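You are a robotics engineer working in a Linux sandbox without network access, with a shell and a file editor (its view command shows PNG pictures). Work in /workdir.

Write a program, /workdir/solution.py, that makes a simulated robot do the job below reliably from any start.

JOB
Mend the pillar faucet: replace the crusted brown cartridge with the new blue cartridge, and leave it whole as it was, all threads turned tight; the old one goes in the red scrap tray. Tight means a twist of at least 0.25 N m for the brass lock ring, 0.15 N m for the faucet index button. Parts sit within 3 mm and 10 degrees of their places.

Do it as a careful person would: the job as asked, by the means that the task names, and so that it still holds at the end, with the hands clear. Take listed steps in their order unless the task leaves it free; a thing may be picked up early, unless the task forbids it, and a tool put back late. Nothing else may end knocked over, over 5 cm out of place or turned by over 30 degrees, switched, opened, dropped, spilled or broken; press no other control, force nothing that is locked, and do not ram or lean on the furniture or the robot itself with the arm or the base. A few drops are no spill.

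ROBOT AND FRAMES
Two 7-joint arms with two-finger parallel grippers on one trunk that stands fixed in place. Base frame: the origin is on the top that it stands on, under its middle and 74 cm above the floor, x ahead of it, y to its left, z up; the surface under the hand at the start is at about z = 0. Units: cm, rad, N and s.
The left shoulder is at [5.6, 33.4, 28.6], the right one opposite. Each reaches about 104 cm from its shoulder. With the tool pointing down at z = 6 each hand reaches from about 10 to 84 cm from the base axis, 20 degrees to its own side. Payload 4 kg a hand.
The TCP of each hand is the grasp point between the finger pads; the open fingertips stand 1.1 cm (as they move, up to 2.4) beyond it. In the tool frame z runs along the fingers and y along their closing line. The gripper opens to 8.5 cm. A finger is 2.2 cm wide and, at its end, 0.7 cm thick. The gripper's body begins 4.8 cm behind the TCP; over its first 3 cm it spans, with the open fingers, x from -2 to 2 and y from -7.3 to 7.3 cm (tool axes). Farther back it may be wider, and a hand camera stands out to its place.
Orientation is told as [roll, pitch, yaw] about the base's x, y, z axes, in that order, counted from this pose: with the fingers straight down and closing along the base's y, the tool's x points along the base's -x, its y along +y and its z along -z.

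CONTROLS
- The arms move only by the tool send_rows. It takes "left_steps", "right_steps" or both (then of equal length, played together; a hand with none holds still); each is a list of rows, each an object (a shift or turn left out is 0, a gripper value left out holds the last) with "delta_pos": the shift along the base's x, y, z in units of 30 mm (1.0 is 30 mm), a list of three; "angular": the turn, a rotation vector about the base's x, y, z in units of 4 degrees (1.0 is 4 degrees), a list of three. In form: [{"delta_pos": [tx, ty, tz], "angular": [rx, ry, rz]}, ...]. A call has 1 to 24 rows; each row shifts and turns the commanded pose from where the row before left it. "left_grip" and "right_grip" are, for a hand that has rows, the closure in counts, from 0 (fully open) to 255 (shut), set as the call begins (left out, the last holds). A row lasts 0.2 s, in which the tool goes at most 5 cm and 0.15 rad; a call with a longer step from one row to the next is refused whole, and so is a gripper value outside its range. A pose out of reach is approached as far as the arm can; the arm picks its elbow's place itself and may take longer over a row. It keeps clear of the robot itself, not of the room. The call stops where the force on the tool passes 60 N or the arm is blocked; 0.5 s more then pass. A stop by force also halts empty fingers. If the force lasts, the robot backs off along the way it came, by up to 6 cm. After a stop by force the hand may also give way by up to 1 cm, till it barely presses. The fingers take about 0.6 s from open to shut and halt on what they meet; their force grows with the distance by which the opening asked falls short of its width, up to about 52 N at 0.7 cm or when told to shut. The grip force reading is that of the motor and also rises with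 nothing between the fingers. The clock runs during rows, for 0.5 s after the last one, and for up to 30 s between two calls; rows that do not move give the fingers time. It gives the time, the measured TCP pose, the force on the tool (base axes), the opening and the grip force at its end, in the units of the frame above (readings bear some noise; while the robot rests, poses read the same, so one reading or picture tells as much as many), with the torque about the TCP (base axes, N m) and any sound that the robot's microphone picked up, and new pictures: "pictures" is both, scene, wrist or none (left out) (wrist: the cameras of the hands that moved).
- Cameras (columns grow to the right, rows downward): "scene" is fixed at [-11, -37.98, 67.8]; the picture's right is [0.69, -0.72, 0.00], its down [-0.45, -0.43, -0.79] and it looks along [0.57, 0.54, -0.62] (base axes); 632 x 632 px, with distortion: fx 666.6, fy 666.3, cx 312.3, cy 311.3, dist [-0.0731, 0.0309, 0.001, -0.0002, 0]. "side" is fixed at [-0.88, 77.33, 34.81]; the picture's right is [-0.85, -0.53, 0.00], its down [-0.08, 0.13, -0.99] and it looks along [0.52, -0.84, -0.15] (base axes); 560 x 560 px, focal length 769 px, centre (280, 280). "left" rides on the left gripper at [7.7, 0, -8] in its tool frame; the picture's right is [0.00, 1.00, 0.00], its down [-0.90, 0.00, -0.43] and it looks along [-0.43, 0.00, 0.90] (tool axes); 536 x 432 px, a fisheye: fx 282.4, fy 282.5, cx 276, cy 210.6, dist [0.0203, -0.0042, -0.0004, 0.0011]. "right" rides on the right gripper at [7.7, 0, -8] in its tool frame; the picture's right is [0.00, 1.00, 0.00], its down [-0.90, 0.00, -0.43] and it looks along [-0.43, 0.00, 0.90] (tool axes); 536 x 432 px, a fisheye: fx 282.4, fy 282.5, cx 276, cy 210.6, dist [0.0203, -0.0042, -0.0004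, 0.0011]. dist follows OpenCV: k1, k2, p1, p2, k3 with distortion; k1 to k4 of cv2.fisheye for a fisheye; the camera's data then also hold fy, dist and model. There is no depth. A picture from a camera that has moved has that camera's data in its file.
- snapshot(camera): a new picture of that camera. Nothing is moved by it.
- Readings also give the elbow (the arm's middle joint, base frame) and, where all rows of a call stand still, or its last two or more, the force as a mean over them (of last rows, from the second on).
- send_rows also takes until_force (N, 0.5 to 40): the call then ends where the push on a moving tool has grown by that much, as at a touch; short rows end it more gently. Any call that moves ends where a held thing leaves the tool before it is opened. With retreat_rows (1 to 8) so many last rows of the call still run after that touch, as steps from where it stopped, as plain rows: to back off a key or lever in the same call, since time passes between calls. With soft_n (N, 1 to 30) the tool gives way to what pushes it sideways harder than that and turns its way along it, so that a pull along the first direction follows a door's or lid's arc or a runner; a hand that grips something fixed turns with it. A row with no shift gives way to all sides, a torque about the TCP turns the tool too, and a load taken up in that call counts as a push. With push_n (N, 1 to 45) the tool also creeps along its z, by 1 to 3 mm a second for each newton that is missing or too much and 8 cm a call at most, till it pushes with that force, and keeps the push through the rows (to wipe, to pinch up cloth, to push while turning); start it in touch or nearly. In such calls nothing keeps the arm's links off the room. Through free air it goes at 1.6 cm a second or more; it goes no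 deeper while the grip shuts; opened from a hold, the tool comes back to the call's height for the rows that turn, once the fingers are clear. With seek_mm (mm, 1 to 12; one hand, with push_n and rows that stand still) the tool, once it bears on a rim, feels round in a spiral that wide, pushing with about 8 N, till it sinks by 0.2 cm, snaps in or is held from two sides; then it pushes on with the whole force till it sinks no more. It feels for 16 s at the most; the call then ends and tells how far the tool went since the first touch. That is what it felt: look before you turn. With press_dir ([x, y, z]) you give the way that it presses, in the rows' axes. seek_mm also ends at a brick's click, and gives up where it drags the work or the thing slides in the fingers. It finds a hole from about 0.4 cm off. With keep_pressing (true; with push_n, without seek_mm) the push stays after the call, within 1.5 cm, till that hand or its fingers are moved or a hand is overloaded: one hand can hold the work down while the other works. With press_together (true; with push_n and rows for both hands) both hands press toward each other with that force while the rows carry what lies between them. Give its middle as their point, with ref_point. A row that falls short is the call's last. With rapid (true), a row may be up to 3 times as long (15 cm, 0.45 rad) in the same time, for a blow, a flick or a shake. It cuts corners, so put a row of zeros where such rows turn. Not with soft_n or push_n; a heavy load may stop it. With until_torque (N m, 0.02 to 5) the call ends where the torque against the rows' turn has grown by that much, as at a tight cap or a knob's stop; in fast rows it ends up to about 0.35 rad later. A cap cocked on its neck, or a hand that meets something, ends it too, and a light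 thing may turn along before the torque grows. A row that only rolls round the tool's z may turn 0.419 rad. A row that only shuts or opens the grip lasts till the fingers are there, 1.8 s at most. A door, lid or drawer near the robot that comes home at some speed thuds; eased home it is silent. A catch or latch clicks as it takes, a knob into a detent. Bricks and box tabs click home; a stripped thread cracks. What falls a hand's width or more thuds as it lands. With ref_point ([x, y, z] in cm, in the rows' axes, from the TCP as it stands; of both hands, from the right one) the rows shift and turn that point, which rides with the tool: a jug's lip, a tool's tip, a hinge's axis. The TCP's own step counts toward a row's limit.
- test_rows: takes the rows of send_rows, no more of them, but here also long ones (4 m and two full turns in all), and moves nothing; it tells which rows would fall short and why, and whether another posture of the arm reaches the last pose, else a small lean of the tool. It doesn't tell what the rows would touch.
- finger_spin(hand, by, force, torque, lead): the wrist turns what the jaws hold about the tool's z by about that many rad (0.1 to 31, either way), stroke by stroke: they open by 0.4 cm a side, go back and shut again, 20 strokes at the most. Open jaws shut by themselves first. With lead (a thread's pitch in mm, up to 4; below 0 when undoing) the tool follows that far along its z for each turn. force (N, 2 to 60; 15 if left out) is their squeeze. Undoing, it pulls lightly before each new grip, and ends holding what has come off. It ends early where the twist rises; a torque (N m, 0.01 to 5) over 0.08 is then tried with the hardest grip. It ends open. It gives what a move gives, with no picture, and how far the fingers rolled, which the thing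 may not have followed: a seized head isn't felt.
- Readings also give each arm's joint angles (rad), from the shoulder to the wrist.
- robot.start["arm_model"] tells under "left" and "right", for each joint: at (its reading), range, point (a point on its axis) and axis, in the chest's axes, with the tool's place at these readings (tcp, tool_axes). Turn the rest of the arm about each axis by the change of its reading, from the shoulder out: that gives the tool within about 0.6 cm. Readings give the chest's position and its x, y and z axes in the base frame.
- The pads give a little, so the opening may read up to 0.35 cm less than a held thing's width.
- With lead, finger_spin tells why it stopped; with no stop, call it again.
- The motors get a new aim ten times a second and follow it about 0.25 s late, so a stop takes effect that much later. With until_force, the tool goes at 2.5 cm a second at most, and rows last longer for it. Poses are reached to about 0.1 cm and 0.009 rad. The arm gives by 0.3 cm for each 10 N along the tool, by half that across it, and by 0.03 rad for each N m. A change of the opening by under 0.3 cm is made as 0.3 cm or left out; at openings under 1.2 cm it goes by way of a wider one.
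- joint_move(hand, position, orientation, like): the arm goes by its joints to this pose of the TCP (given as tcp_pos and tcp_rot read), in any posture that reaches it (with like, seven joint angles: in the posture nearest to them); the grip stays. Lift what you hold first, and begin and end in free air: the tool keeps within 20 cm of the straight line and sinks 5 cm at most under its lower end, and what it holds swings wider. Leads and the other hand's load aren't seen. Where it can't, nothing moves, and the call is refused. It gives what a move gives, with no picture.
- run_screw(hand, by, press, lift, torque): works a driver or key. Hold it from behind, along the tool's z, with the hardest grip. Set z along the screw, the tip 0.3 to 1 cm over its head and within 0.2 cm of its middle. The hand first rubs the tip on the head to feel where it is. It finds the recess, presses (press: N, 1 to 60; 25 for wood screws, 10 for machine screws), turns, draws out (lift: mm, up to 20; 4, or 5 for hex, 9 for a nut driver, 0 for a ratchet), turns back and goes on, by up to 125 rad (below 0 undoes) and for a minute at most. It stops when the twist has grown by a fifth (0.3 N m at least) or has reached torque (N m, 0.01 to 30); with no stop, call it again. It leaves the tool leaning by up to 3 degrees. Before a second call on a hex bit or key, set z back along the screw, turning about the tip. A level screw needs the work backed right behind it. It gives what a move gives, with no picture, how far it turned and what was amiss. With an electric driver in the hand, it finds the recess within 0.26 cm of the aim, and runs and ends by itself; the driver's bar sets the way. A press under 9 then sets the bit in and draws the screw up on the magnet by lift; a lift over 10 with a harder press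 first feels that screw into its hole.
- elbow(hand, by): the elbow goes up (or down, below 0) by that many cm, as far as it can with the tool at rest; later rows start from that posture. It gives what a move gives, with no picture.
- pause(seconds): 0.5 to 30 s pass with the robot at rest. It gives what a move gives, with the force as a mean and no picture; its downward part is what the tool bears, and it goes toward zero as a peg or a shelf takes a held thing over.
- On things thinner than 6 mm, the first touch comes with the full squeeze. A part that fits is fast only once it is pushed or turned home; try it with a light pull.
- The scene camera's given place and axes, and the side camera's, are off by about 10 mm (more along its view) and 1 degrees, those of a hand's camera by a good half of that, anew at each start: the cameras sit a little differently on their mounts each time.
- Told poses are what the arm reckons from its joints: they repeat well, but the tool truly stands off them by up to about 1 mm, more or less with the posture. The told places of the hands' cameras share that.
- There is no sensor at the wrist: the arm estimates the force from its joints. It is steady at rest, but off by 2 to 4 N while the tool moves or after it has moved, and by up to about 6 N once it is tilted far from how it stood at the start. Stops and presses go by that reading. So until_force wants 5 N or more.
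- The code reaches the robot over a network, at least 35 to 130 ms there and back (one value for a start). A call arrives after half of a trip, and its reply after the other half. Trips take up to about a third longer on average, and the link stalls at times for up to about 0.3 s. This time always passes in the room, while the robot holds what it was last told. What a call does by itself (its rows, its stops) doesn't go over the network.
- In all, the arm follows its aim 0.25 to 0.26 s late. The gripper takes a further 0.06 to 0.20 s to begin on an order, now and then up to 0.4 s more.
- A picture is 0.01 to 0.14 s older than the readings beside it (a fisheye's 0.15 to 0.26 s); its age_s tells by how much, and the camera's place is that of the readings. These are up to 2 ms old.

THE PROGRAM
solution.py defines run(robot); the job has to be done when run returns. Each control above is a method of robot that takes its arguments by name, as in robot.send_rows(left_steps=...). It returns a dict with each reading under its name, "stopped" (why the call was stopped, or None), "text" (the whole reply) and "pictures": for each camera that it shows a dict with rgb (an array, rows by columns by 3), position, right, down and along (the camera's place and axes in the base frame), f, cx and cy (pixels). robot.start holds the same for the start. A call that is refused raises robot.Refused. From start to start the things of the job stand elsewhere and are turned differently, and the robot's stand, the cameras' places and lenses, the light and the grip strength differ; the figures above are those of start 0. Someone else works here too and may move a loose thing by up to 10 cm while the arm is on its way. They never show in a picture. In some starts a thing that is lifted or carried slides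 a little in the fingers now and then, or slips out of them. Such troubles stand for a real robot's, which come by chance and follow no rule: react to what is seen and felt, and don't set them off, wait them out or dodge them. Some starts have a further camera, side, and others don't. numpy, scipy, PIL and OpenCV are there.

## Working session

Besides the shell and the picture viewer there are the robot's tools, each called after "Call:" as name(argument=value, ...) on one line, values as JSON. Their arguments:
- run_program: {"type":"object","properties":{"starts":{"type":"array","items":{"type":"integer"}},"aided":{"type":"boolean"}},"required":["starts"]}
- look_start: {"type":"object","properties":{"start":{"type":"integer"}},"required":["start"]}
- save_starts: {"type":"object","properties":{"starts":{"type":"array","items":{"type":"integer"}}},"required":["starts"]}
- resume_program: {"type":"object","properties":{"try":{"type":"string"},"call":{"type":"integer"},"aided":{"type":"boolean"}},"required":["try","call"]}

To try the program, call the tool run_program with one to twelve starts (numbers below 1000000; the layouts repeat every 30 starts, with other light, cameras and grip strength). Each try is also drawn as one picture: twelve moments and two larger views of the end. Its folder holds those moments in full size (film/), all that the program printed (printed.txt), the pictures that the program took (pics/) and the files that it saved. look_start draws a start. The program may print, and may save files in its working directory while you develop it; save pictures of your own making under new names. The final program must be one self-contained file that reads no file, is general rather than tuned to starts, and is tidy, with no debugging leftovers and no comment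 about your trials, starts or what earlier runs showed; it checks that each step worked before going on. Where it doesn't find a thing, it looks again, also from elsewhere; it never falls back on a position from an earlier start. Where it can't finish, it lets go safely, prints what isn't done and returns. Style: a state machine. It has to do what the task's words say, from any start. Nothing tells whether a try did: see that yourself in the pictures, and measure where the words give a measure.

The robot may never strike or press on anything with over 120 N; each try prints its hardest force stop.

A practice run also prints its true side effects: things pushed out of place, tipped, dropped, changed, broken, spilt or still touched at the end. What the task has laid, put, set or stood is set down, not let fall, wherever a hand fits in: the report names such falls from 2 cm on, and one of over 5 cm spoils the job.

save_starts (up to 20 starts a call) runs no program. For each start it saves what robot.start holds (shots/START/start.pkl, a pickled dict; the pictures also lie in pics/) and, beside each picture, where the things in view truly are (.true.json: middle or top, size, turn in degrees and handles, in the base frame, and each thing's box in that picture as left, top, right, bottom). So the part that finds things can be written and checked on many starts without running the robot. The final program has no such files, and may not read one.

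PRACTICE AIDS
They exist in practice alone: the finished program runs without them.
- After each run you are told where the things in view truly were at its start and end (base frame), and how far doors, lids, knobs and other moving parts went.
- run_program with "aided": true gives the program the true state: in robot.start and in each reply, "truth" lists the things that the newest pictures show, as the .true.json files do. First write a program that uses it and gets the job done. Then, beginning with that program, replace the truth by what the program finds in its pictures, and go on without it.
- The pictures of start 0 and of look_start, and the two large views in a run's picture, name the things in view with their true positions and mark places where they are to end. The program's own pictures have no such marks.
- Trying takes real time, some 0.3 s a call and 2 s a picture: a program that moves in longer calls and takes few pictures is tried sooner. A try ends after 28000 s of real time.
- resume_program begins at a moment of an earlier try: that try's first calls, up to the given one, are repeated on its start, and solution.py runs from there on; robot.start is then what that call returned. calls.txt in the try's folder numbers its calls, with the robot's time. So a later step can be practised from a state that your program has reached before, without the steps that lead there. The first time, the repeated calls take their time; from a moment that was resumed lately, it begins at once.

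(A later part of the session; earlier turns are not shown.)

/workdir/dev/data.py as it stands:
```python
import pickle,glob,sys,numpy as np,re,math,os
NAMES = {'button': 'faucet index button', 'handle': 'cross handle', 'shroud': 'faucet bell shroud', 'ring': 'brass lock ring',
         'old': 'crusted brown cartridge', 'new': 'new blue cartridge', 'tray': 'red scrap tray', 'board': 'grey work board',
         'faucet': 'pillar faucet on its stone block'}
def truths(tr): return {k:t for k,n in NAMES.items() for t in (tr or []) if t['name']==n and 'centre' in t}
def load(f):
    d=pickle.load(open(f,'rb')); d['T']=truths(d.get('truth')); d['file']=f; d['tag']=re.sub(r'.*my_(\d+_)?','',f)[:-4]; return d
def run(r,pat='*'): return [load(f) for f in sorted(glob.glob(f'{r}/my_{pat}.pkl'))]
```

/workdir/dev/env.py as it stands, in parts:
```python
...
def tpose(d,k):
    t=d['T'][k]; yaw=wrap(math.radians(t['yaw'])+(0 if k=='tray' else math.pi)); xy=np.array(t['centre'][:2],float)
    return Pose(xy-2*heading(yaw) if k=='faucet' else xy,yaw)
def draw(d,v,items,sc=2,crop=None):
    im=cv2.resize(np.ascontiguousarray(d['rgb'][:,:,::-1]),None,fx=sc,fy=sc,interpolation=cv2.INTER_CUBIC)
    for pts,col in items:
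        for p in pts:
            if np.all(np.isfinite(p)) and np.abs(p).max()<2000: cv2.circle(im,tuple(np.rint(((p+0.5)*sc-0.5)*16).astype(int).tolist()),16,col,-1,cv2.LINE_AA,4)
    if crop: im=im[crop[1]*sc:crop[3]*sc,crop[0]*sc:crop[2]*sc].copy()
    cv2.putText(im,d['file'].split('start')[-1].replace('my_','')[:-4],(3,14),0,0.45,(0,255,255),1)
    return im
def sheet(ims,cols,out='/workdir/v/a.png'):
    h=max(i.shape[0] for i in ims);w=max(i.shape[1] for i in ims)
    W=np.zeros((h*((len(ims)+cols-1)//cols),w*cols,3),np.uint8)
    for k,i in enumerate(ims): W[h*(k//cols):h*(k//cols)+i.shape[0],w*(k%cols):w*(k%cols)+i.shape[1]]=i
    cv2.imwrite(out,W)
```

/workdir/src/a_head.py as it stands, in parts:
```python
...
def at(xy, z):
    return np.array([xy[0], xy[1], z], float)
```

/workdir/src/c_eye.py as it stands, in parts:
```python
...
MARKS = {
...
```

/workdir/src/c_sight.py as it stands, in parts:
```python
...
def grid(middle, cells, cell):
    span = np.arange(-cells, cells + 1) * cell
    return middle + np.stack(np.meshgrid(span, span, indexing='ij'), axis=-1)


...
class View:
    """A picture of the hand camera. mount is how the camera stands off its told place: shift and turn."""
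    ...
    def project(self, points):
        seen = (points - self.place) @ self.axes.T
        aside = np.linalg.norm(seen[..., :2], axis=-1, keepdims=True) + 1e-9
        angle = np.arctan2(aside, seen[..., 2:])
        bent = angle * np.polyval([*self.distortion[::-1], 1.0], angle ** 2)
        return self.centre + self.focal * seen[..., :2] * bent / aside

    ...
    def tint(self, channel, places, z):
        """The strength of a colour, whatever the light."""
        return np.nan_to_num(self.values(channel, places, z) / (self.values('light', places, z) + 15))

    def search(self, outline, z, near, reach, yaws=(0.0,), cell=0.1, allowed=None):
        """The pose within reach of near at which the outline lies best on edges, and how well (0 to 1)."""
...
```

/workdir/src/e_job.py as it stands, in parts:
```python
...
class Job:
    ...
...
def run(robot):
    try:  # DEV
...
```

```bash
            self.move(self.aim + miss * (0.7 if np.linalg.norm(miss) < 0.25 else 1.0), rest=1)
        if np.linalg.norm(target - self.pos) > 0.35:
            raise Trouble('the hand does not get to its place')

    def reach(self, target, yaw=None, lean=None, opening=None):
        """Goes to a pose through free air and ends with the elbow up."""
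        yaw = self.yaw if yaw is None else yaw
        lean = self.lean if lean is None else lean
        for _ in range(4):
            arrived = self.move(target, yaw, lean, opening=opening)
            if not arrived and self.reply['stopped']:
                raise Trouble(self.reply['stopped'])
            side = heading(free_yaw(self.pos) + math.pi / 2)
            if abs(np.dot(self.read('elbow')[:2] - SHOULDERS[self.hand][:2], side)) > 6.0:
                self.call('elbow', hand=self.hand, by=40)
            if arrived:
                return
        raise Trouble('a place is out of reach')

    def take_posture(self, target, yaw, joints):
        self.call('joint_move', hand=self.hand, position=list(target), orientation=[0.0, 0.0, yaw], like=list(joints))
        self.yaw = yaw
        self.aim_at_measured()
E
cat > src/d_room.py <<'E'


# ---------------------------------------------------------------------------- room to work

ALL_YAWS = np.arange(12) * math.pi / 6


@dataclass
class Pose:
    xy: np.ndarray
    yaw: float = 0.0

    def place(self, points):
        return self.xy + turned(points, self.yaw)

    def local(self, points):
        return turned(np.asarray(points) - self.xy, -self.yaw)


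def box_distance(points, half):
    """Signed distance of points from a rectangle round the origin."""
    over = np.abs(points) - half
    return np.linalg.norm(np.maximum(over, 0), axis=-1) + np.minimum(over.max(axis=-1), 0)


def hand_shape(opening):
    """The hand as upright cylinders: (toward the camera, sideways, radius, lower end over the TCP)."""
    shape = [(7.7, 0.0, 2.8, 5.5), (0.0, 0.0, 4.5, 7.5), (4.5, 0.0, 2.5, 8.0)]
    for side in (-1, 1):
        shape += [(0.0, side * (opening / 2 + 0.4), 1.2, -2.4), (0.0, side * (opening / 2 + 1.4), 1.5, 1.2),
                  (0.0, side * (opening / 4 + 3.3), 2.0, 4.0), (0.0, side * 2.0, 2.0, 4.5)]
    return np.array(shape)


class Bench:
    """Where things were last seen. The faucet's yaw is that of its spout, the board's that of its length."""

    def __init__(self):
        self.board = self.faucet = self.tray = None
        self.loose = {}

    def off_block(self, points):
        return box_distance(self.faucet.local(points) - (BLOCK_SHIFT, 0.0), BLOCK_HALF)

    def floor(self, xy):
        """Height of the surface on which a thing at this place stands."""
        if self.off_block(xy) < 0:
            return BLOCK_TOP
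        if self.tray and box_distance(self.tray.local(xy), TRAY_HALF) < 0:
            return TRAY_FLOOR
        return BOARD_TOP if box_distance(self.board.local(xy), BOARD_HALF) < 0 else 0.0

    def gaps(self, points, without=None):
        """For each obstacle, its top and the distance of the points from it."""
        found = [(FAUCET_TOP, distance(points, self.faucet.xy) - 3.0),
                 (7.5, box_distance(self.faucet.local(points) - (5.0, 0.0), (5.0, 1.2))),
                 (BLOCK_TOP, self.off_block(points)),
                 (30.0, self.board.local(points)[..., 1] + BOARD_HALF[1] + 1.5)]
        found += [(60.0, distance(points, column) - 7.0) for column in [np.zeros(2), *SHOULDERS.values()]]
        if self.tray:
            found.append((TRAY_RIM, np.abs(box_distance(self.tray.local(points), TRAY_HALF))))
        return found + [(self.floor(pose.xy) + PARTS[name].height, distance(points, pose.xy) - PARTS[name].radius)
                        for name, pose in self.loose.items() if name != without]

    def clearance(self, xy, height, yaw, opening, without=None):
        """Least gap between the hand and the things while it comes down to this height."""
        shape = hand_shape(opening)
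        points = np.asarray(xy)[..., None, :] + turned(shape[:, :2], yaw + math.pi)
        return np.min([np.where(height + shape[:, 3] < top + 0.3, gap - shape[:, 2], np.inf).min(axis=-1)
                       for top, gap in self.gaps(points, without)], axis=0)

    def way_is_clear(self, start, end):
        """Whether the hand can go straight from one pose to the other at the height of travel."""
        return all(self.clearance(start.xy + share * (end.xy - start.xy), TRAVEL_HEIGHT,
                                  start.yaw + share * (end.yaw - start.yaw), 6.0) > -0.5 for share in np.linspace(0.05, 0.95, 19))

    def best_yaw(self, xy, height, options, opening, without=None):
        """Of the options, a yaw that leaves the hand room and has the camera toward the robot if it can."""
        return max(within_range(xy, options),
                   key=lambda yaw: min(self.clearance(xy, height, yaw, opening, without), 2.0) - 0.2 * abs(yaw + 0.5))

    def spot_scores(self, spots, name, yaws):
        """How good each spot is for the part to stand on and be taken from again; -inf where it can't."""
        part = PARTS[name]
        room = np.min([gap for _, gap in self.gaps(spots, name)] + [box_distance(self.tray.local(spots), TRAY_HALF)], axis=0) - part.radius
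        hand = np.max([self.clearance(spots, BOARD_TOP + part.hold, yaw, part.opening, name) for yaw in yaws], axis=0)
        beside_new = distance(spots, self.loose['new'].xy) if name != 'new' and 'new' in self.loose else np.inf
        score = (np.minimum(room, 3.2) + np.minimum(hand, 1.5) + 0.5 * np.minimum(beside_new, 10.0)
                 - 2.0 * np.maximum(distance(spots, SHOULDERS['right']) - 65.0, 0) - 0.02 * distance(spots, self.faucet.xy))
        return np.where((room > 0.7) & (hand > 0.3) & (distance(spots, SHOULDERS['right']) < 67.0), score, -np.inf)

    def free_spot(self, name, yaws):
        spots = self.board.place(np.stack(np.meshgrid(np.arange(-22.5, 23), np.arange(-9.5, 10)), axis=-1).reshape(-1, 2))
        scores = self.spot_scores(spots, name, yaws)
        if scores.max() == -np.inf:
            raise Trouble('there is no free place on the board')
        return spots[np.argmax(scores)]
E
cat > src/c_eye.py <<'E'


# ---------------------------------------------------------------------------- finding things

@dataclass(frozen=True)
class Mark:
    """The outline by which a thing is known."""
    outline: Outline
    height: float       # over the thing's foot
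    least_fit: float
    cell: float = 0.1
    swing: float = 0.0  # turn to either side within which it shows all its looks

    def find(self, view, floor, near, reach, swing=math.pi, allowed=None):
        """The thing's pose within reach and swing of the pose near, or None."""
        step = 1.5 * self.cell / np.linalg.norm(self.outline.points, axis=1).max()
        count = math.ceil(min(swing, self.swing) / step)
        z = floor + self.height
        pose, fit = view.search(self.outline, z, near.xy, reach, near.yaw + step * np.arange(-count, count + 1), self.cell, allowed)
        self.note(view, pose, fit)  # DEV
        return view.refine(self.outline, pose, z, turns=count > 0)[0] if fit >= self.least_fit else None

    def note(self, view, pose, fit):  # DEV
        LOG('     find', [k for k, m in MARKS.items() if m is self][0], np.round(pose.xy, 2), round(pose.yaw, 2), f'fit {fit:.2f}', '' if fit >= self.least_fit else 'NO')  # DEV


MARKS = {
    'board': Mark(-rectangle((26.1, 13.1), 1.5, 0.7), BOARD_TOP, 0.4, cell=0.4, swing=0.6),
    'faucet': Mark(rectangle(BLOCK_HALF, 0.5, 0.3, (BLOCK_SHIFT, 0.0), wall=1.7), 1.85, 0.52, cell=0.2, swing=math.pi / 2),
    'tray': Mark(rectangle(TRAY_HALF, 1.2, 0.4, channel='red', wall=2.0), 2.4, 0.6, cell=0.3, swing=math.pi / 2),
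    'button': Mark(circle(1.1), 1.4, 0.66),
    'handle': Mark(circle(1.2, 24) + -rectangle((0.52, 0.52), 0.12, 0.13), 1.8, 0.57, swing=math.pi / 4),
    'shroud': Mark(-circle(1.12), 3.0, 0.7),
    'ring': Mark(circle(2.15, channel='brass') + -circle(1.12, 24), 1.8, 0.58),
    'new': Mark(circle(1.03, channel='brass'), 5.0, 0.45),
}
BUTTON_SEAT = PARTS['button'].seat
LABEL_HEIGHT, LABEL_HALF_ANGLE, LABEL_TURN, BODY_RADIUS = 2.05, 0.6, math.pi / 2, 1.5


def find_whole_faucet(view, near):
    """The block looks the same from both ends; the button tells on which side the pillar stands."""
    block = MARKS['faucet'].find(view, BOARD_TOP, Pose(near, math.pi / 2), 22.0)
    if block is None:
        return None
    ends = [block, Pose(block.place((2 * BLOCK_SHIFT, 0.0)), block.yaw + math.pi)]
    return next((pose for pose in ends if MARKS['button'].find(view, BUTTON_SEAT, pose, 1.5)), None)


def find_part(view, bench, name, near, reach):
    """A part that stands within reach of the pose near, and not where something else is known to be."""
    mark, floor = MARKS[name], bench.floor(near.xy)
    level = floor + mark.height

    def allowed(places):
        free = bench.board.local(places)[..., 1] > -BOARD_HALF[1] - 6.0
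        for other, pose in bench.loose.items():
            free &= (other == name) | (distance(places, pose.xy) > PARTS[other].radius + 0.5)
        for z in np.linspace(level, NECK_TOP, 5):
            pillar = view.place[:2] + (bench.faucet.xy - view.place[:2]) * (view.place[2] - level) / (view.place[2] - z)
            free &= distance(places, pillar) > 3.0
        if name == 'new':
            blue = (view.tint('blue', places, floor + 2.5) > 0.55).astype(np.float32)
            free &= cv2.blur(blue, (round(3.0 / mark.cell),) * 2) > 0.15
        return free
    return mark.find(view, floor, near, reach, allowed=allowed)


def cartridge_yaw(views, xy, floor):
    """The new cartridge's yaw, from the white lettering on its side; None if that isn't seen."""
    angles = np.arange(72) * math.pi / 36
    rim = xy + BODY_RADIUS * np.array([heading(angle) for angle in angles])
    heights = floor + LABEL_HEIGHT + np.array([-0.7, -0.55, -0.15, 0.0, 0.15, 0.55, 0.7])[:, None]
    total, weights = np.zeros(72), np.full(72, 0.02)
    for view in views:
        pale = view.values('pale', rim[None], heights)
        streak = (pale[2:5].mean(axis=0) - np.maximum(pale[:2].mean(axis=0), pale[5:].mean(axis=0))) / (pale.mean(axis=0) + 15)
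        weight = np.maximum(np.cos(angles - bearing(view.place[:2] - xy)) - 0.45, 0) * np.isfinite(streak)
        total += weight * np.clip(np.nan_to_num(streak), 0, 0.2)
        weights += weight
    nearness = np.clip((LABEL_HALF_ANGLE + 0.15 - np.abs(wrap(angles[:, None] - angles))) / 0.3, 0, 1)
    lettering = nearness @ (total / weights) / nearness.sum(axis=1)
    LOG('     label', np.round(lettering[::3] * 100).astype(int))  # DEV
    return angles[np.argmax(lettering)] - LABEL_TURN if lettering.max() > 0.03 else None


class Eye:
    """The hand camera, and how it sits on its mount."""

    def __init__(self, arm):
        self.arm, self.mount = arm, np.zeros(6)
        self.count, self.known = 0, {}  # DEV

    def look(self):
        self.arm.rest()
        reply = self.arm.robot.snapshot(camera=self.arm.hand)
        self.save(reply)  # DEV
        return View(reply['pictures'][self.arm.hand], self.mount)

    def save(self, r):  # DEV
        d = dict(r['pictures']['right']); d.update(tcp=self.arm.pos, R=self.arm.axes, truth=r.get('truth'), w=self.arm.width, mount=self.mount.copy())  # DEV
        pickle.dump(d, open(f'my_{self.count:03d}_{self.tag}.pkl', 'wb')); LOG('   look', self.count); self.count += 1  # DEV
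        for t in r.get('truth') or []:  # DEV
            if 'centre' in t and 'yaw' in t:  # DEV
                old = self.known.get(t['name'])  # DEV
                if old is None or np.abs(np.array(old['centre']) - t['centre']).max() > 0.15 or abs(old['yaw'] - t['yaw']) > 1.5 or abs(old['tilt'] - t['tilt']) > 1.5:  # DEV
                    LOG('     T', t['name'], t['centre'], t['yaw'], 'tilt', t['tilt']); self.known[t['name']] = t  # DEV

    def calibrate(self, views, near):
        """Fits the mount and the faucet's pose to the block's and the button's edges in all views."""
        self.mount[:] = 0.0
        marks = [(MARKS['faucet'], BOARD_TOP), (MARKS['button'], BUTTON_SEAT)]
        state = np.array([*self.mount, *near.xy, near.yaw, 0.0, 0.0])

        def residuals(s):
            self.mount[:] = s[:6]
            misses = np.concatenate([view.misses(outline, Pose(s[6:8], s[8]), z, traced) - s[9 + index]
                                     for view, outline, z, index, traced in sights])
            return np.concatenate([np.sign(misses) * spread * np.sqrt(np.log1p((misses / spread) ** 2)),
                                   0.5 * s[:3], 500 * s[3:6], 2 * s[9:]])
        for reach, spread in ((5.0, 3.0), (3.0, 0.5), (2.0, 0.5)):
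            sights = []
            for view in views:
                for index, (mark, floor) in enumerate(marks):
                    pose = mark.find(view, floor, near, 2.5, swing=0.06) if spread > 1 else Pose(state[6:8], state[8])
                    if pose is None:
                        raise Trouble('the faucet is not seen from all sides')
                    z = floor + mark.height
                    sights.append((view, mark.outline, z, index, view.trace(mark.outline, pose, z, reach)))
            state = least_squares(residuals, state, x_scale='jac').x
        share = np.sum(np.abs(residuals(state)) < 0.6) / sum(len(sight[1].points) for sight in sights)
        LOG('   calibrated', np.round(state, 3), f'share {share:.2f}')  # DEV
        if share < 0.55:
            raise Trouble('the views of the faucet do not agree')
        return Pose(state[6:8], state[8])
E
sed -i "s/self.channels = {'light': light, 'red'/self.channels = {'light': light, 'pale': red, 'red'/" src/c_sight.py
cat > src/e_job.py <<'E'


# ---------------------------------------------------------------------------- job

HELPER_REST = (36.0, 60.0, 36.0)
WORK_POSTURE = (0.91, 0.4, -0.22, 1.32, 0.09, 1.43, 2.01)
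LOOKOUTS = [((29.0, 8.0, 32.0), 0.0), ((33.0, -6.0, 30.0), -0.6), ((31.0, 20.0, 30.0), 0.3), ((27.0, 6.0, 32.0), -2.6)]
STROKE = 2.0
GRIP_ANGLES = {'handle': math.pi / 4 + np.arange(4) * math.pi / 2, 'new': np.arange(4) * math.pi / 2}
MOST_TROUBLES = 12


class State(Enum):
    SURVEY = auto()     # find the faucet, calibrate the camera on it, find the other things
    TAKE_OFF = auto()   # unscrew or pull the part off the faucet
    PUT_AWAY = auto()   # stand the held part on the board, the old cartridge in the tray
    PICK = auto()       # find the loose part and take it
    PLACE = auto()      # lower the held part onto the faucet
    FASTEN = auto()     # screw or press it home and check that
    RECOVER = auto()    # after trouble: get the hand free and see where the part is
    FINISH = auto()
    GIVE_UP = auto()


class Job:
    """The state machine. Each state's method returns the next state; trouble leads to RECOVER."""

    def __init__(self, robot):
        self.arm, self.helper = Arm(robot, 'right'), Arm(robot, 'left')
        self.eye, self.bench = Eye(self.arm), Bench()
        self.to_take_off = ['button', 'handle', 'shroud', 'ring', 'old']
        self.to_fit = ['new', 'ring', 'shroud', 'handle', 'button']
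        self.loosened = set()           # threaded parts that may sit on the faucet without being screwed on
        self.held_yaw = 0.0             # of the hand against the held part
        self.held_offset = np.zeros(3)  # of the TCP from the held part's foot
        self.troubles = []              # (state, trouble)

    def run(self):
        handlers = {State.SURVEY: self.survey, State.TAKE_OFF: self.take_off, State.PUT_AWAY: self.put_away,
                    State.PICK: self.pick, State.PLACE: self.place, State.FASTEN: self.fasten,
                    State.RECOVER: self.recover, State.FINISH: self.finish, State.GIVE_UP: self.give_up}
        state = State.SURVEY
        while state:
            self.eye.tag = f'{state.name.lower()}_{self.name}'; LOG('==', self.eye.tag)  # DEV
            try:
                state = handlers[state]()
            except Trouble as trouble:
                LOG('!!', state.name, self.name, trouble); print('!!', state.name, self.name, trouble)  # DEV
                self.troubles.append((state, trouble))
                state = State.RECOVER if len(self.troubles) < MOST_TROUBLES else State.GIVE_UP

    @property
    def name(self):
        """The part in hand or next in turn."""
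        return next(iter(self.to_take_off + self.to_fit), None)

    @property
    def part(self):
        return PARTS[self.name]

    def next_part(self):
        (self.to_take_off or self.to_fit).pop(0)
        return State.TAKE_OFF if self.to_take_off else State.PICK if self.to_fit else State.FINISH

    # ------------------------------------------------------------------------ moving and looking

    def travel(self, target, yaw, lean=UPRIGHT, opening=None):
        """Goes up, over and down; near the robot or the leaflet it turns the hand over the board's middle."""
        arm = self.arm
        if distance(arm.aim, target) > 2.0 or abs(yaw - arm.yaw) > 0.2:
            level = max(TRAVEL_HEIGHT, target[2])
            if arm.aim[2] < level - 0.1:
                arm.reach(at(arm.aim, level))
            if not self.bench.way_is_clear(Pose(arm.aim[:2], arm.yaw), Pose(target[:2], yaw)):
                arm.reach(at(self.bench.board.xy, level))
                arm.reach(arm.aim, yaw, lean)
            arm.reach(at(target, level), yaw, lean, opening)
            if target[2] >= level:
                return
        arm.reach(target, yaw, lean, opening)

    def lookouts(self):
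        """Views of the whole bench, each from another place."""
        for place, yaw in LOOKOUTS:
            self.arm.reach(at(self.arm.aim, max(self.arm.aim[2], TRAVEL_HEIGHT)))
            self.arm.reach(place, yaw, UPRIGHT)
            yield self.eye.look()

    def look_for(self, what, find, views=()):
        """The first pose that find gives, from these views and then from the lookouts."""
        for source in (views, self.lookouts()):
            for view in source:
                pose = find(view)
                if pose:
                    return pose
        raise Trouble(f'the {what} is not to be seen')

    def find_tray(self, view):
        return MARKS['tray'].find(view, BOARD_TOP, Pose(view.place[:2]), 30.0)

    def find_loose(self, view, name):
        last = self.bench.loose.get(name) or Pose(view.place[:2])
        return (find_part(view, self.bench, name, last, 1.5) or find_part(view, self.bench, name, last, 13.0)
                or find_part(view, self.bench, name, Pose(view.place[:2], last.yaw), 30.0))

    def keep_track(self, view):
        """Takes in where the things that stand in the hand's way are now."""
        bench = self.bench
        bench.tray = MARKS['tray'].find(view, BOARD_TOP, bench.tray, 12.0, swing=0.7) or bench.tray
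        if 'old' not in self.to_take_off:
            bench.loose['old'] = bench.tray
        if 'new' in bench.loose:
            bench.loose['new'] = find_part(view, bench, 'new', bench.loose['new'], 12.0) or bench.loose['new']

    def over_faucet(self, turn=None, opening=None):
        """Brings the hand over the pillar and measures the faucet anew. turn: of the hand against the spout."""
        bench, mark = self.bench, MARKS['faucet']

        def yaw():
            middle = free_yaw(bench.faucet.xy)
            return middle if turn is None else middle + wrap(bench.faucet.yaw + turn - middle)
        for _ in range(4):
            last = bench.faucet
            self.travel(at(last.xy, TRAVEL_HEIGHT), yaw(), opening=opening)
            view = self.eye.look()
            bench.faucet = (mark.find(view, BOARD_TOP, last, 1.0, swing=0.06)
                            or self.look_for('faucet', lambda seen: mark.find(seen, BOARD_TOP, last, 14.0, swing=1.0), [view]))
            LOG('   faucet', np.round(bench.faucet.xy, 2), round(math.degrees(bench.faucet.yaw) - 180, 1))  # DEV
            if distance(bench.faucet.xy, self.arm.aim) < 1.0 and abs(bench.faucet.yaw - last.yaw) < 0.1:
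                return bench.faucet.xy, yaw()
        raise Trouble('the faucet does not stay in its place')

    def lower_to(self, target, yaw=None):
        if not self.arm.move(target, yaw, step=2.0):
            raise Trouble('the way down is blocked')
        self.arm.settle(target)

    def seize(self):
        if not self.arm.seize(self.part.width):
            raise Trouble(f'the fingers did not close on the {self.part.label}')

    # ------------------------------------------------------------------------ taking apart

    def survey(self):
        arm, bench = self.arm, self.bench
        if not self.helper.move(HELPER_REST):
            raise Trouble('the left hand does not get out of the way')
        arm.take_posture(*LOOKOUTS[0], WORK_POSTURE)
        views = []

        def find_faucet(view):
            views[:] = [view]
            return find_whole_faucet(view, arm.pos[:2])
        faucet = self.look_for('faucet', find_faucet)
        for turn in (2.2, 0.75, -0.75, -2.2):
            arm.reach(at(faucet.xy, TRAVEL_HEIGHT), free_yaw(faucet.xy) + turn)
            views.append(self.eye.look())
        bench.faucet = self.eye.calibrate(views, faucet)
        bench.board = self.look_for('board', lambda view: MARKS['board'].find(view, 0.0, Pose(faucet.xy, math.pi / 2), 22.0), views[:1])
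        bench.tray = self.look_for('tray', self.find_tray, views)
        bench.loose['new'] = self.look_for('new cartridge', lambda view: self.find_loose(view, 'new'), views)
        return State.TAKE_OFF

    def take_off(self):
        arm, part = self.arm, self.part
        turn = None
        if not part.pitch:
            turn = min(GRIP_ANGLES.get(self.name, ALL_YAWS), key=lambda angle: abs(wrap(self.bench.faucet.yaw + angle + 0.6)))
        xy, yaw = self.over_faucet(turn, part.opening)
        height = part.seat + part.hold
        self.lower_to(at(xy, height + 1.5), yaw)
        if arm.touch_down(height, force=10.0, step=0.5) and arm.pos[2] > height + 0.4:
            raise Trouble(f'the fingers do not get round the {part.label}')
        self.seize()
        if part.pitch:
            self.unscrew()
        else:
            self.pull_off()
        self.held_yaw, self.held_offset = arm.yaw - self.bench.faucet.yaw, part.hold * UP
        if not arm.move(at(arm.aim, TRAVEL_HEIGHT), step=1.5):
            raise Trouble(f'the {part.label} does not come up')
        return State.PUT_AWAY

    def unscrew(self):
        """Turns in strokes, following the thread, until a light pull lifts the part."""
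        arm, part = self.arm, self.part
        middle, done = arm.yaw, 0.0
        free_height = part.seat + part.hold + THREAD_TURNS * part.pitch + 0.05
        arm.move(yaw=middle + 0.24, step=0.06, rest=2)
        while done < 2 * math.pi * (THREAD_TURNS + 2.5):
            stroke = middle + STROKE - arm.yaw
            climb = np.clip(free_height - arm.aim[2], 0.0, part.pitch * stroke / (2 * math.pi))
            start = arm.yaw
            arm.move(arm.aim + climb * UP, middle + STROKE)
            done += arm.yaw - start
            if done > 2 * math.pi * THREAD_TURNS + 0.3 or self.name in self.loosened:
                before = arm.push
                self.loosened.add(self.name)
                arm.rise(0.4, step=0.2, rest=2)
                if before - arm.push < 6.0:
                    return
                self.loosened.discard(self.name)
                arm.rise(-0.4)
            arm.set_fingers(part.width + 1.1)
            arm.move(yaw=middle - STROKE)
            self.seize()
        raise Trouble(f'the {part.label} does not come off')

    def pull_off(self):
        """Pulls slowly until the part is out of its fit; if the load stays, the block has come along."""
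        arm = self.arm
        start, unloaded = arm.aim, arm.push
        for _ in range({'handle': 2, 'shroud': 6}.get(self.name, 10)):
            arm.rise(0.3, step=0.1, rest=2)
        if unloaded - arm.push > 10.0:
            arm.move(start, step=0.15)
            raise Trouble(f'the {self.part.label} is stuck')

    def put_away(self):
        arm, bench, name, part = self.arm, self.bench, self.name, self.part
        leaning = np.any(arm.lean)
        yaws = [arm.yaw] if leaning else ALL_YAWS
        for _ in range(4):
            xy = bench.tray.xy if name == 'old' else bench.free_spot(name, yaws)
            floor = bench.floor(xy)
            yaw = arm.yaw if leaning else bench.best_yaw(xy, floor + part.hold, yaws, part.opening, name)
            target = at(xy, floor) + self.held_offset
            self.travel(at(target, TRAVEL_HEIGHT), yaw, arm.lean)
            view = self.eye.look()
            if name == 'old':
                bench.tray = self.look_for('tray', self.find_tray, [view])
            self.keep_track(view)
            if distance(bench.tray.xy, arm.aim) < 1.0 if name == 'old' else bench.spot_scores(xy, name, [yaw]) > -np.inf:
                break
        else:
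            raise Trouble(f'the place for the {part.label} does not stay free')
        arm.reach(target + 1.3 * UP)
        if not arm.touch_down(target[2] - 0.8):
            raise Trouble(f'there is nothing under the {part.label}')
        arm.set_fingers(part.opening)
        bench.loose[name] = Pose(xy, arm.yaw - self.held_yaw)
        arm.move(at(arm.aim, floor + part.height + 4.0), step=2.0)
        self.eye.look()  # DEV
        return self.next_part() if self.to_take_off else State.PICK

    # ------------------------------------------------------------------------ putting together

    def pick(self):
        arm, bench, name, part = self.arm, self.bench, self.name, self.part
        view = self.look_down_on(bench.loose[name].xy)
        self.keep_track(view)
        pose = bench.loose[name] = self.look_for(part.label, lambda seen: self.find_loose(seen, name), [view])
        if np.any(lean_to_reach(pose.xy)):
            return self.fetch(pose)
        floor = bench.floor(pose.xy)
        hover = floor + part.height + 4.0
        if name == 'new':
            pose = self.study_cartridge(pose, hover)
        angles = GRIP_ANGLES.get(name, ALL_YAWS)
        if not part.pitch:
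            angles = [angle for angle in angles if within_range(bench.faucet.xy, [bench.faucet.yaw + angle])]
        yaw = bench.best_yaw(pose.xy, floor + part.hold, pose.yaw + np.array(angles), part.opening, name)
        self.travel(at(pose.xy, hover), yaw, opening=part.opening)
        seen = self.confirm(self.eye.look(), pose)
        self.held_yaw, self.held_offset = yaw - pose.yaw, part.hold * UP
        self.close_in(at(seen.xy, floor), seen.yaw + self.held_yaw)
        self.seize()
        self.lift()
        return State.PUT_AWAY if self.to_take_off else State.PLACE

    def look_down_on(self, xy):
        lean = lean_to_reach(xy)
        yaw = free_yaw(xy) if np.any(lean) else self.bench.best_yaw(xy, TRAVEL_HEIGHT, ALL_YAWS, 8.5)
        self.travel(at(xy, TRAVEL_HEIGHT), yaw, lean, self.part.opening)
        return self.eye.look()

    def confirm(self, view, pose):
        """The loose part's exact pose, from close by."""
        seen = find_part(view, self.bench, self.name, pose, 1.5)
        if seen is None:
            raise Trouble(f'the {self.part.label} is no longer where it was')
        self.bench.loose[self.name] = seen
        LOG('   seen', self.name, np.round(seen.xy, 2), round(math.degrees(seen.yaw) - 180, 1))  # DEV
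        return seen

    def study_cartridge(self, pose, hover):
        """Looks at the new cartridge from the sides that there is room on, to learn how it is turned."""
        options = [yaw for yaw in within_range(pose.xy, np.arange(24) * math.pi / 12)
                   if self.bench.clearance(pose.xy, hover, yaw, self.part.opening, 'new') > 0.5]
        if not options:
            raise Trouble('there is no room round the new cartridge')
        yaws = [min(options, key=lambda yaw: abs(yaw - self.arm.yaw))]
        for _ in range(4):
            apart = [min(abs(wrap(yaw - taken)) for taken in yaws) for yaw in options]
            if max(apart) > 0.7:
                yaws.append(options[int(np.argmax(apart))])
        views, places = [], []
        for yaw in sorted(yaws, reverse=True):
            self.travel(at(pose.xy, hover), yaw)
            views.append(self.eye.look())
            places.append(self.confirm(views[-1], pose).xy)
        xy = np.mean(places, axis=0)
        yaw = cartridge_yaw(views, xy, self.bench.floor(xy))
        if yaw is None or distance(places, xy).max() > 0.5:
            raise Trouble('it is not clear how the new cartridge is turned')
        return Pose(xy, yaw)

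    def fetch(self, pose):
        """Takes a far part with a leaning hand, to stand it nearer; a cartridge is taken by its round collar."""
        grip = PARTS['old'] if self.name == 'new' else self.part
        floor, yaw, lean = self.bench.floor(pose.xy), free_yaw(pose.xy), lean_to_reach(pose.xy)
        tips = (grip.hold - TCP_TO_TIPS + FINGER_HALF_WIDTH * np.linalg.norm(lean)) * UP
        self.held_yaw, self.held_offset = yaw - pose.yaw, tips - TCP_TO_TIPS * tool_axes(yaw, lean)[:, 2]
        self.travel(at(pose.xy + self.held_offset[:2], floor + grip.height + 4.0), yaw, lean, grip.opening)
        self.close_in(at(self.confirm(self.eye.look(), pose).xy, floor), yaw)
        if not self.arm.seize(grip.width, tolerance=2.2 if self.name == 'handle' else 0.3):
            raise Trouble(f'the fingers did not close on the {self.part.label}')
        self.lift()
        return State.PUT_AWAY

    def close_in(self, foot, yaw):
        target = foot + self.held_offset
        self.arm.move(at(target, self.arm.aim[2]), yaw)
        self.lower_to(target + 0.7 * UP)
        if self.arm.touch_down(target[2], force=10.0, step=0.35) and self.arm.pos[2] > target[2] + 0.4:
            raise Trouble(f'the fingers do not get round the {self.part.label}')

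    def lift(self):
        del self.bench.loose[self.name]
        self.arm.rise(3.0, step=1.0)

    def place(self):
        arm, name, part = self.arm, self.name, self.part
        xy, yaw = self.over_faucet(None if part.pitch else self.held_yaw)
        self.lower_to(at(xy, (NECK_TOP if name == 'new' else STUD_TOP) + part.hold + 0.8), yaw)
        rests = part.seat + part.hold + {'new': 2.3, 'shroud': 0.15}.get(name, THREAD_TURNS * part.pitch)
        slack = 0.25 if name == 'button' else 0.7
        self.loosened.add(name)
        arm.touch_down(rests - 0.6, force=10.0 if name == 'shroud' else 7.0)
        LOG('   rests', name, round(arm.pos[2] - rests, 2))  # DEV
        if arm.pos[2] > rests + slack:
            self.eye.look()  # DEV
            arm.play([STILL] * 3, push_n=12, seek_mm=5)
            arm.aim_at_measured()
            if arm.pos[2] > rests + slack:
                raise Trouble(f'the {part.label} does not go on')
        self.eye.look()  # DEV
        if name == 'new':
            arm.touch_down(part.seat + part.hold - 0.6, force=36.0)
            arm.move(at(arm.aim, arm.pos[2]))
            if arm.pos[2] > part.seat + part.hold + 1.2:
                raise Trouble('the new cartridge does not go in')
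        return State.FASTEN

    def fasten(self):
        arm, name, part = self.arm, self.name, self.part
        if part.pitch:
            self.screw_on()
        arm.set_fingers(part.opening)
        proud = self.feel_top()
        if name in ('new', 'shroud') or (name == 'handle' and proud > 0.15):
            self.press()
            proud = self.feel_top()
        arm.move(at(arm.aim, TRAVEL_HEIGHT), step=2.0)
        self.eye.look()  # DEV
        if not -0.4 < proud < 0.24:
            raise Trouble(f'the {part.label} is not seated')
        return self.next_part()

    def feel_top(self):
        """Touches the part's upper face with the fingertips and tells how far it stands over its place."""
        arm, part = self.arm, self.part
        home = part.seat + part.face + TCP_TO_TIPS
        arm.move(at(arm.aim, home + 1.5), step=2.0)
        if abs(arm.width - part.straddle) > 0.3:
            arm.set_fingers(part.straddle)
        arm.touch_down(home - 0.7, step=0.12)
        LOG('   proud', self.name, round(arm.pos[2] - home, 2))  # DEV
        return arm.pos[2] - home

    def press(self):
        """Presses harder and harder with the fingertips, until the part snaps in or takes a firm push."""
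        arm = self.arm
        arm.sounds = ''
        for _ in range(14):
            if not arm.rise(-0.3, rest=2) or 'snap' in arm.sounds or arm.push > 46.0:
                return

    def screw_on(self):
        """Runs the part down its thread with a light grip, then tightens it with a hard one."""
        arm, part = self.arm, self.part
        middle, whole = arm.yaw, 2 * math.pi * THREAD_TURNS
        left = whole
        self.loosened.discard(self.name)

        def height():
            return part.seat + part.hold + part.pitch * left / (2 * math.pi)
        while left > 1.0:
            arm.set_fingers(part.width - 0.35)
            start = arm.yaw
            by = min(left - 0.9, start - (middle - STROKE))
            if not arm.move(arm.aim - part.pitch * by / (2 * math.pi) * UP, start - by) and start - arm.yaw < 0.2:
                raise Trouble(f'the {part.label} does not turn')
            left -= start - arm.yaw
            arm.set_fingers(part.width + 1.1)
            if abs(arm.aim[2] - height()) > 0.15:
                arm.move(at(arm.aim, height()))
            arm.move(yaw=middle + (STROKE if left > 1.0 else 1.0))
        for _ in range(8):
            if self.tighten(middle - 1.0) > 0.8 * part.twist:
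                return
            arm.move(yaw=middle + 1.0)
        raise Trouble(f'the {part.label} does not get tight')

    def tighten(self, last_yaw):
        """One hard stroke. Tells the twist at its end: how far the torque falls as the fingers open."""
        arm, part = self.arm, self.part
        self.seize()
        arm.rest()
        zero = arm.twist
        row = (-part.pitch * 0.07 / (2 * math.pi) * UP, -0.07 * UP)
        arm.play([row] * int((arm.yaw - last_yaw) / 0.07), until_torque=0.22)
        arm.aim_at_measured()
        arm.move(rest=2)
        for _ in range(8):
            if arm.twist - zero > part.twist + 0.04:
                break
            arm.move(yaw=arm.yaw - 0.04, rest=2)
        loaded = arm.twist
        arm.set_fingers(part.width + 1.1)
        arm.rest()
        LOG('   twist', self.name, round(loaded - arm.twist, 2))  # DEV
        return loaded - arm.twist

    # ------------------------------------------------------------------------ trouble and end

    def recover(self):
        arm, bench = self.arm, self.bench
        failed, trouble = next(entry for entry in reversed(self.troubles) if entry[0] is not State.RECOVER)
        if failed is State.SURVEY:
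            arm.move(at(arm.aim, max(arm.aim[2], 28.0)))
            return State.SURVEY
        if failed is State.FINISH:
            return State.FINISH
        name, part = self.name, self.part
        at_faucet = distance(arm.pos, bench.faucet.xy) < 2.5
        self.eye.look()  # DEV
        if arm.holding and failed in (State.PICK, State.PLACE, State.PUT_AWAY):
            arm.move(at(arm.aim, max(arm.aim[2], TRAVEL_HEIGHT)), step=0.3 if at_faucet else 2.0)
            return State.PUT_AWAY
        if arm.pos[2] > part.seat + part.face + TCP_TO_TIPS - 0.5 or arm.width > part.straddle + 0.3:
            arm.set_fingers(part.opening)
        if failed is not State.FASTEN and name not in bench.loose:
            bench.loose[name] = Pose(arm.pos[:2], arm.yaw - self.held_yaw)
        arm.move(at(arm.aim, max(arm.aim[2], TRAVEL_HEIGHT)), step=1.5)
        if at_faucet and failed is not State.PICK:
            seen = None
            if name in bench.loose and name != 'old':
                try:
                    seen = self.look_for(part.label, lambda view: self.find_loose(view, name), [self.eye.look()])
                except Trouble:
                    pass
            if seen is None:
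                bench.loose.pop(name, None)
                return State.TAKE_OFF
            bench.loose[name] = seen
        return State.PICK if name != 'old' else State.GIVE_UP

    def finish(self):
        self.travel(at(self.bench.faucet.xy, 30.0), -0.3, opening=8.5)
        self.eye.look()  # DEV

    def give_up(self):
        arm = self.arm
        try:
            if arm.holding:
                arm.touch_down(2.0, step=0.5)
            arm.set_fingers(min(arm.width + 1.5, 8.5))
            arm.move(at(arm.aim, max(arm.aim[2], 28.0)), step=1.5)
            self.eye.look()  # DEV
        except Trouble as trouble:
            print(f'The hand may not be clear: {trouble}.')
        undone = ([f'take off the {PARTS[name].label}' for name in self.to_take_off]
                  + [f'fit the {PARTS[name].label}' for name in self.to_fit])
        print(f'Stopped because {self.troubles[-1][1]}. Not done: {", ".join(undone) or "move the hand away"}.')


def run(robot):
    try:  # DEV
        Job(robot).run()  # DEV
    except Exception as e:  # DEV
        LOG(traceback.format_exc()); print('CRASH', repr(e))  # DEV
    return  # DEV
    Job(robot).run()
E
cat > build.sh <<'E'
#!/bin/sh
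cd /workdir
cat src/a_head.py src/b_arm.py src/d_room.py src/c_sight.py src/c_eye.py src/e_job.py > solution.py
python -c "import ast;ast.parse(open('solution.py').read())"
E
chmod +x build.sh; ./build.sh; python -m pyflakes solution.py 2>&1 | head
cat > dev/t8.py <<'E'
from env import *
import time
class A: pass
for r in sorted(glob.glob('runs/020_start*')+glob.glob('runs/019_start*'),key=lambda r:int(r.split('start')[1])):
    ds=run(r,'00[0-4]*') if '020' in r else run(r,'o')+run(r,'c?')
    t0=time.time(); L=[]; import env; env.LOG=lambda *a: L.append(' '.join(map(str,a)))
    eye=Eye(None); vs=[View(d,eye.mount) for d in ds]
    f=find_whole_faucet(vs[0],ds[0]['tcp'][:2]); b=Bench(); b.faucet=eye.calibrate(vs,f); sh=L[-1][-10:]
    b.board=MARKS['board'].find(vs[0],0.0,Pose(f.xy,np.pi/2),22.); b.tray=MARKS['tray'].find(vs[0],0.8,Pose(vs[0].place[:2]),30.)
    n=find_part(vs[0],b,'new',Pose(vs[0].place[:2]),30.)
    fits=[l.split('fit')[1].strip() for l in L[-3:]]
    o=''
    if '020' in r:
        dd=[d for d in run(r,'*_new') if d['tag'] in('round_new','pick_new')]
    else: dd=run(r,'n?')
    if dd:
        v2=[View(d,eye.mount) for d in dd]; ps=[find_part(v,b,'new',n,1.5) for v in v2]
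        y=cartridge_yaw(v2,np.mean([p.xy for p in ps if p],0),0.8); t=tpose(dd[0],'new')
        o=(None if y is None else round(math.degrees(wrap(y-t.yaw))), max(map(int,re.findall(r'\d+',L[-1]))), [round(math.degrees(wrap(bearing(v.place[:2]-t.xy)-t.yaw-np.pi/2))) for v in v2])
    print(r[5:],sh,*[np.round(p.xy-tpose(ds[0],k).xy,1) if p else None for k,p in (('faucet',b.faucet),('board',b.board),('tray',b.tray),('new',n))],fits,o,f'{time.time()-t0:.1f}s')
E
python dev/t8.py
```

```text
python3.13: No module named pyflakes
020_start1 share 0.88 [0.1 0. ] [-0.1  0.1] [-0.2  0. ] [ 0.  -1.4] ['0.73', '0.90', '0.75'] (-3, 13, [-37, 85, 177]) 1.9s
019_start1 share 0.92 [0.1 0. ] [-0.   0.1] [-0.1  0. ] [ 0.  -1.4] ['0.76', '0.91', '0.74'] (None, 2, [129, 87]) 1.8s
020_start2 share 0.82 [-0.1  0. ] [-0.1  0.1] [-0.2  0. ] [-0.1 -0. ] ['0.77', '0.91', '0.81'] (7, 15, [34, 157, -177]) 1.9s
020_start3 share 0.77 [-0.  0.] [-0.2  0.1] [-0.4  0.1] [-0.1  0. ] ['0.78', '0.90', '0.77'] (8, 5, [58, -179, -176]) 1.8s
019_start3 share 0.88 [-0.  0.] [-0.1  0.1] [-0.2  0.1] [ 0.1 -0.1] ['0.72', '0.91', '0.77'] (None, 0, [-133, -177]) 1.8s
020_start7 share 0.75 [-0.  0.] [-0.2  0.1] [-0.3 -0. ] [-0.1  0.1] ['0.78', '0.90', '0.91'] (-11, 9, [-76, 44, -1]) 2.0s
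019_start7 share 0.81 [0.  0.1] [-0.2  0.1] [-0.3 -0. ] [-0.1  0.1] ['0.78', '0.90', '0.91'] (None, 1, [92, 88]) 1.9s
020_start8 share 0.78 [-0.  -0.1] [-0.  -0.1] [-0.  -0.1] [ 0.1 -0.2] ['0.74', '0.90', '0.67'] (None, 0, [-98]) 1.8s
019_start8 share 0.79 [-0.  -0.1] [-0.2 -0. ] [-0.2 -0. ] [-0.1 -0.2] ['0.67', '0.91', '0.69'] (None, 3, [-3, -3]) 1.8s
019_start11 share 0.88 [-0.1  0.1] [-0.1  0.2] [-0.3  0.2] [ 0.4 -0.1] ['0.72', '0.91', '0.66'] (None, 0, [155, 154]) 1.9s
020_start13 share 0.84 [-0.1  0. ] [-0.1  0.2] [-0.1  0.1] [0. 0.] ['0.63', '0.89', '0.89'] (None, 3, [66, -176]) 1.9s
019_start13 share 0.91 [-0.  0.] [-0.   0.2] [-0.1  0.1] [0. 0.] ['0.64', '0.89', '0.89'] (None, 0, [-132, 177]) 1.8s
020_start14 share 0.86 [-0.  -0.1] [-0.1 -0.1] [-0.2 -0.1] [-0.1 -0.2] ['0.77', '0.84', '0.89'] (-12, 7, [-39, 82, 87]) 1.8s
019_start14 share 0.86 [-0.  -0.1] [-0.1 -0.1] [-0.2 -0.2] [-0.1 -0.2] ['0.78', '0.87', '0.89'] (None, 0, [135, 87]) 1.8s
019_start19 share 0.91 [-0.   0.1] [-0.1  0.1] [-0.1  0.1] [-0.8 -1.6] ['0.69', '0.90', '0.78'] (None, 0, [-111, -178]) 1.8sTraceback (most recent call last):
  File "/workdir/dev/t8.py", line 17, in <module>
    v2=[View(d,eye.mount) for d in dd]; ps=[find_part(v,b,'new',n,1.5) for v in v2]
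                                            ~~~~~~~~~^^^^^^^^^^^^^^^^^
  File "sol", line 594, in find_part
AttributeError: 'NoneType' object has no attribute 'xy'
```

```bash
cd /workdir && ls src && cat > dev/t9.py <<'E'
from env import *
M=pickle.load(open('dev/mounts.pkl','rb'))
ims=[]
for s in (1,19,20,21,8,11,7,13):
    r=f'runs/019_start{s}'; d=run(r,'o')[0]; v=View(d,M[r][:6]); t=tpose(d,'new'); c=v.project(at(t.xy,4)).astype(int)
    crop=(c[0]-30,max(c[1]-25,0),c[0]+30,c[1]+25)
    ims.append(draw(d,v,[(v.project(MARKS['new'].outline.at(t,5.8,v.place)[0])[::4],(0,255,0))],4,crop))
    P=grid(t.xy,60,0.1); tb=v.tint('blue',P,3.3); print(s,round(float(tb.max()),2),round(float(np.median(tb)),2),round(float(cv2.blur((tb>0.55).astype(np.float32),(30,30))[60,60]),2), v.search(MARKS['new'].outline,5.8,t.xy,0.3)[1].__round__(2))
for s in (1,19,20,21,8,11,7,13):
    r=f'runs/019_start{s}'
    for d in run(r,'n?'):
        v=View(d,M[r][:6]); t=tpose(d,'new'); c=v.project(at(t.xy,4)).astype(int)
        ims.append(draw(d,v,[],3,(c[0]-40,max(c[1]-45,0),c[0]+40,c[1]+55)))
sheet(ims,8)
E
python dev/t9.py
```

```text
a_head.py
b_arm.py
c_eye.py
c_sight.py
d_room.py
e_job.py
1 1.05 -0.04 0.48 0.74
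19 1.09 -0.04 0.45 0.78
20 0.82 -0.07 0.13 0.9
21 0.81 -0.07 0.24 0.77
8 0.9 -0.1 0.35 0.69
11 1.13 0.02 0.56 0.65
7 0.86 0.03 0.17 0.91
13 0.75 0.03 0.15 0.89
```

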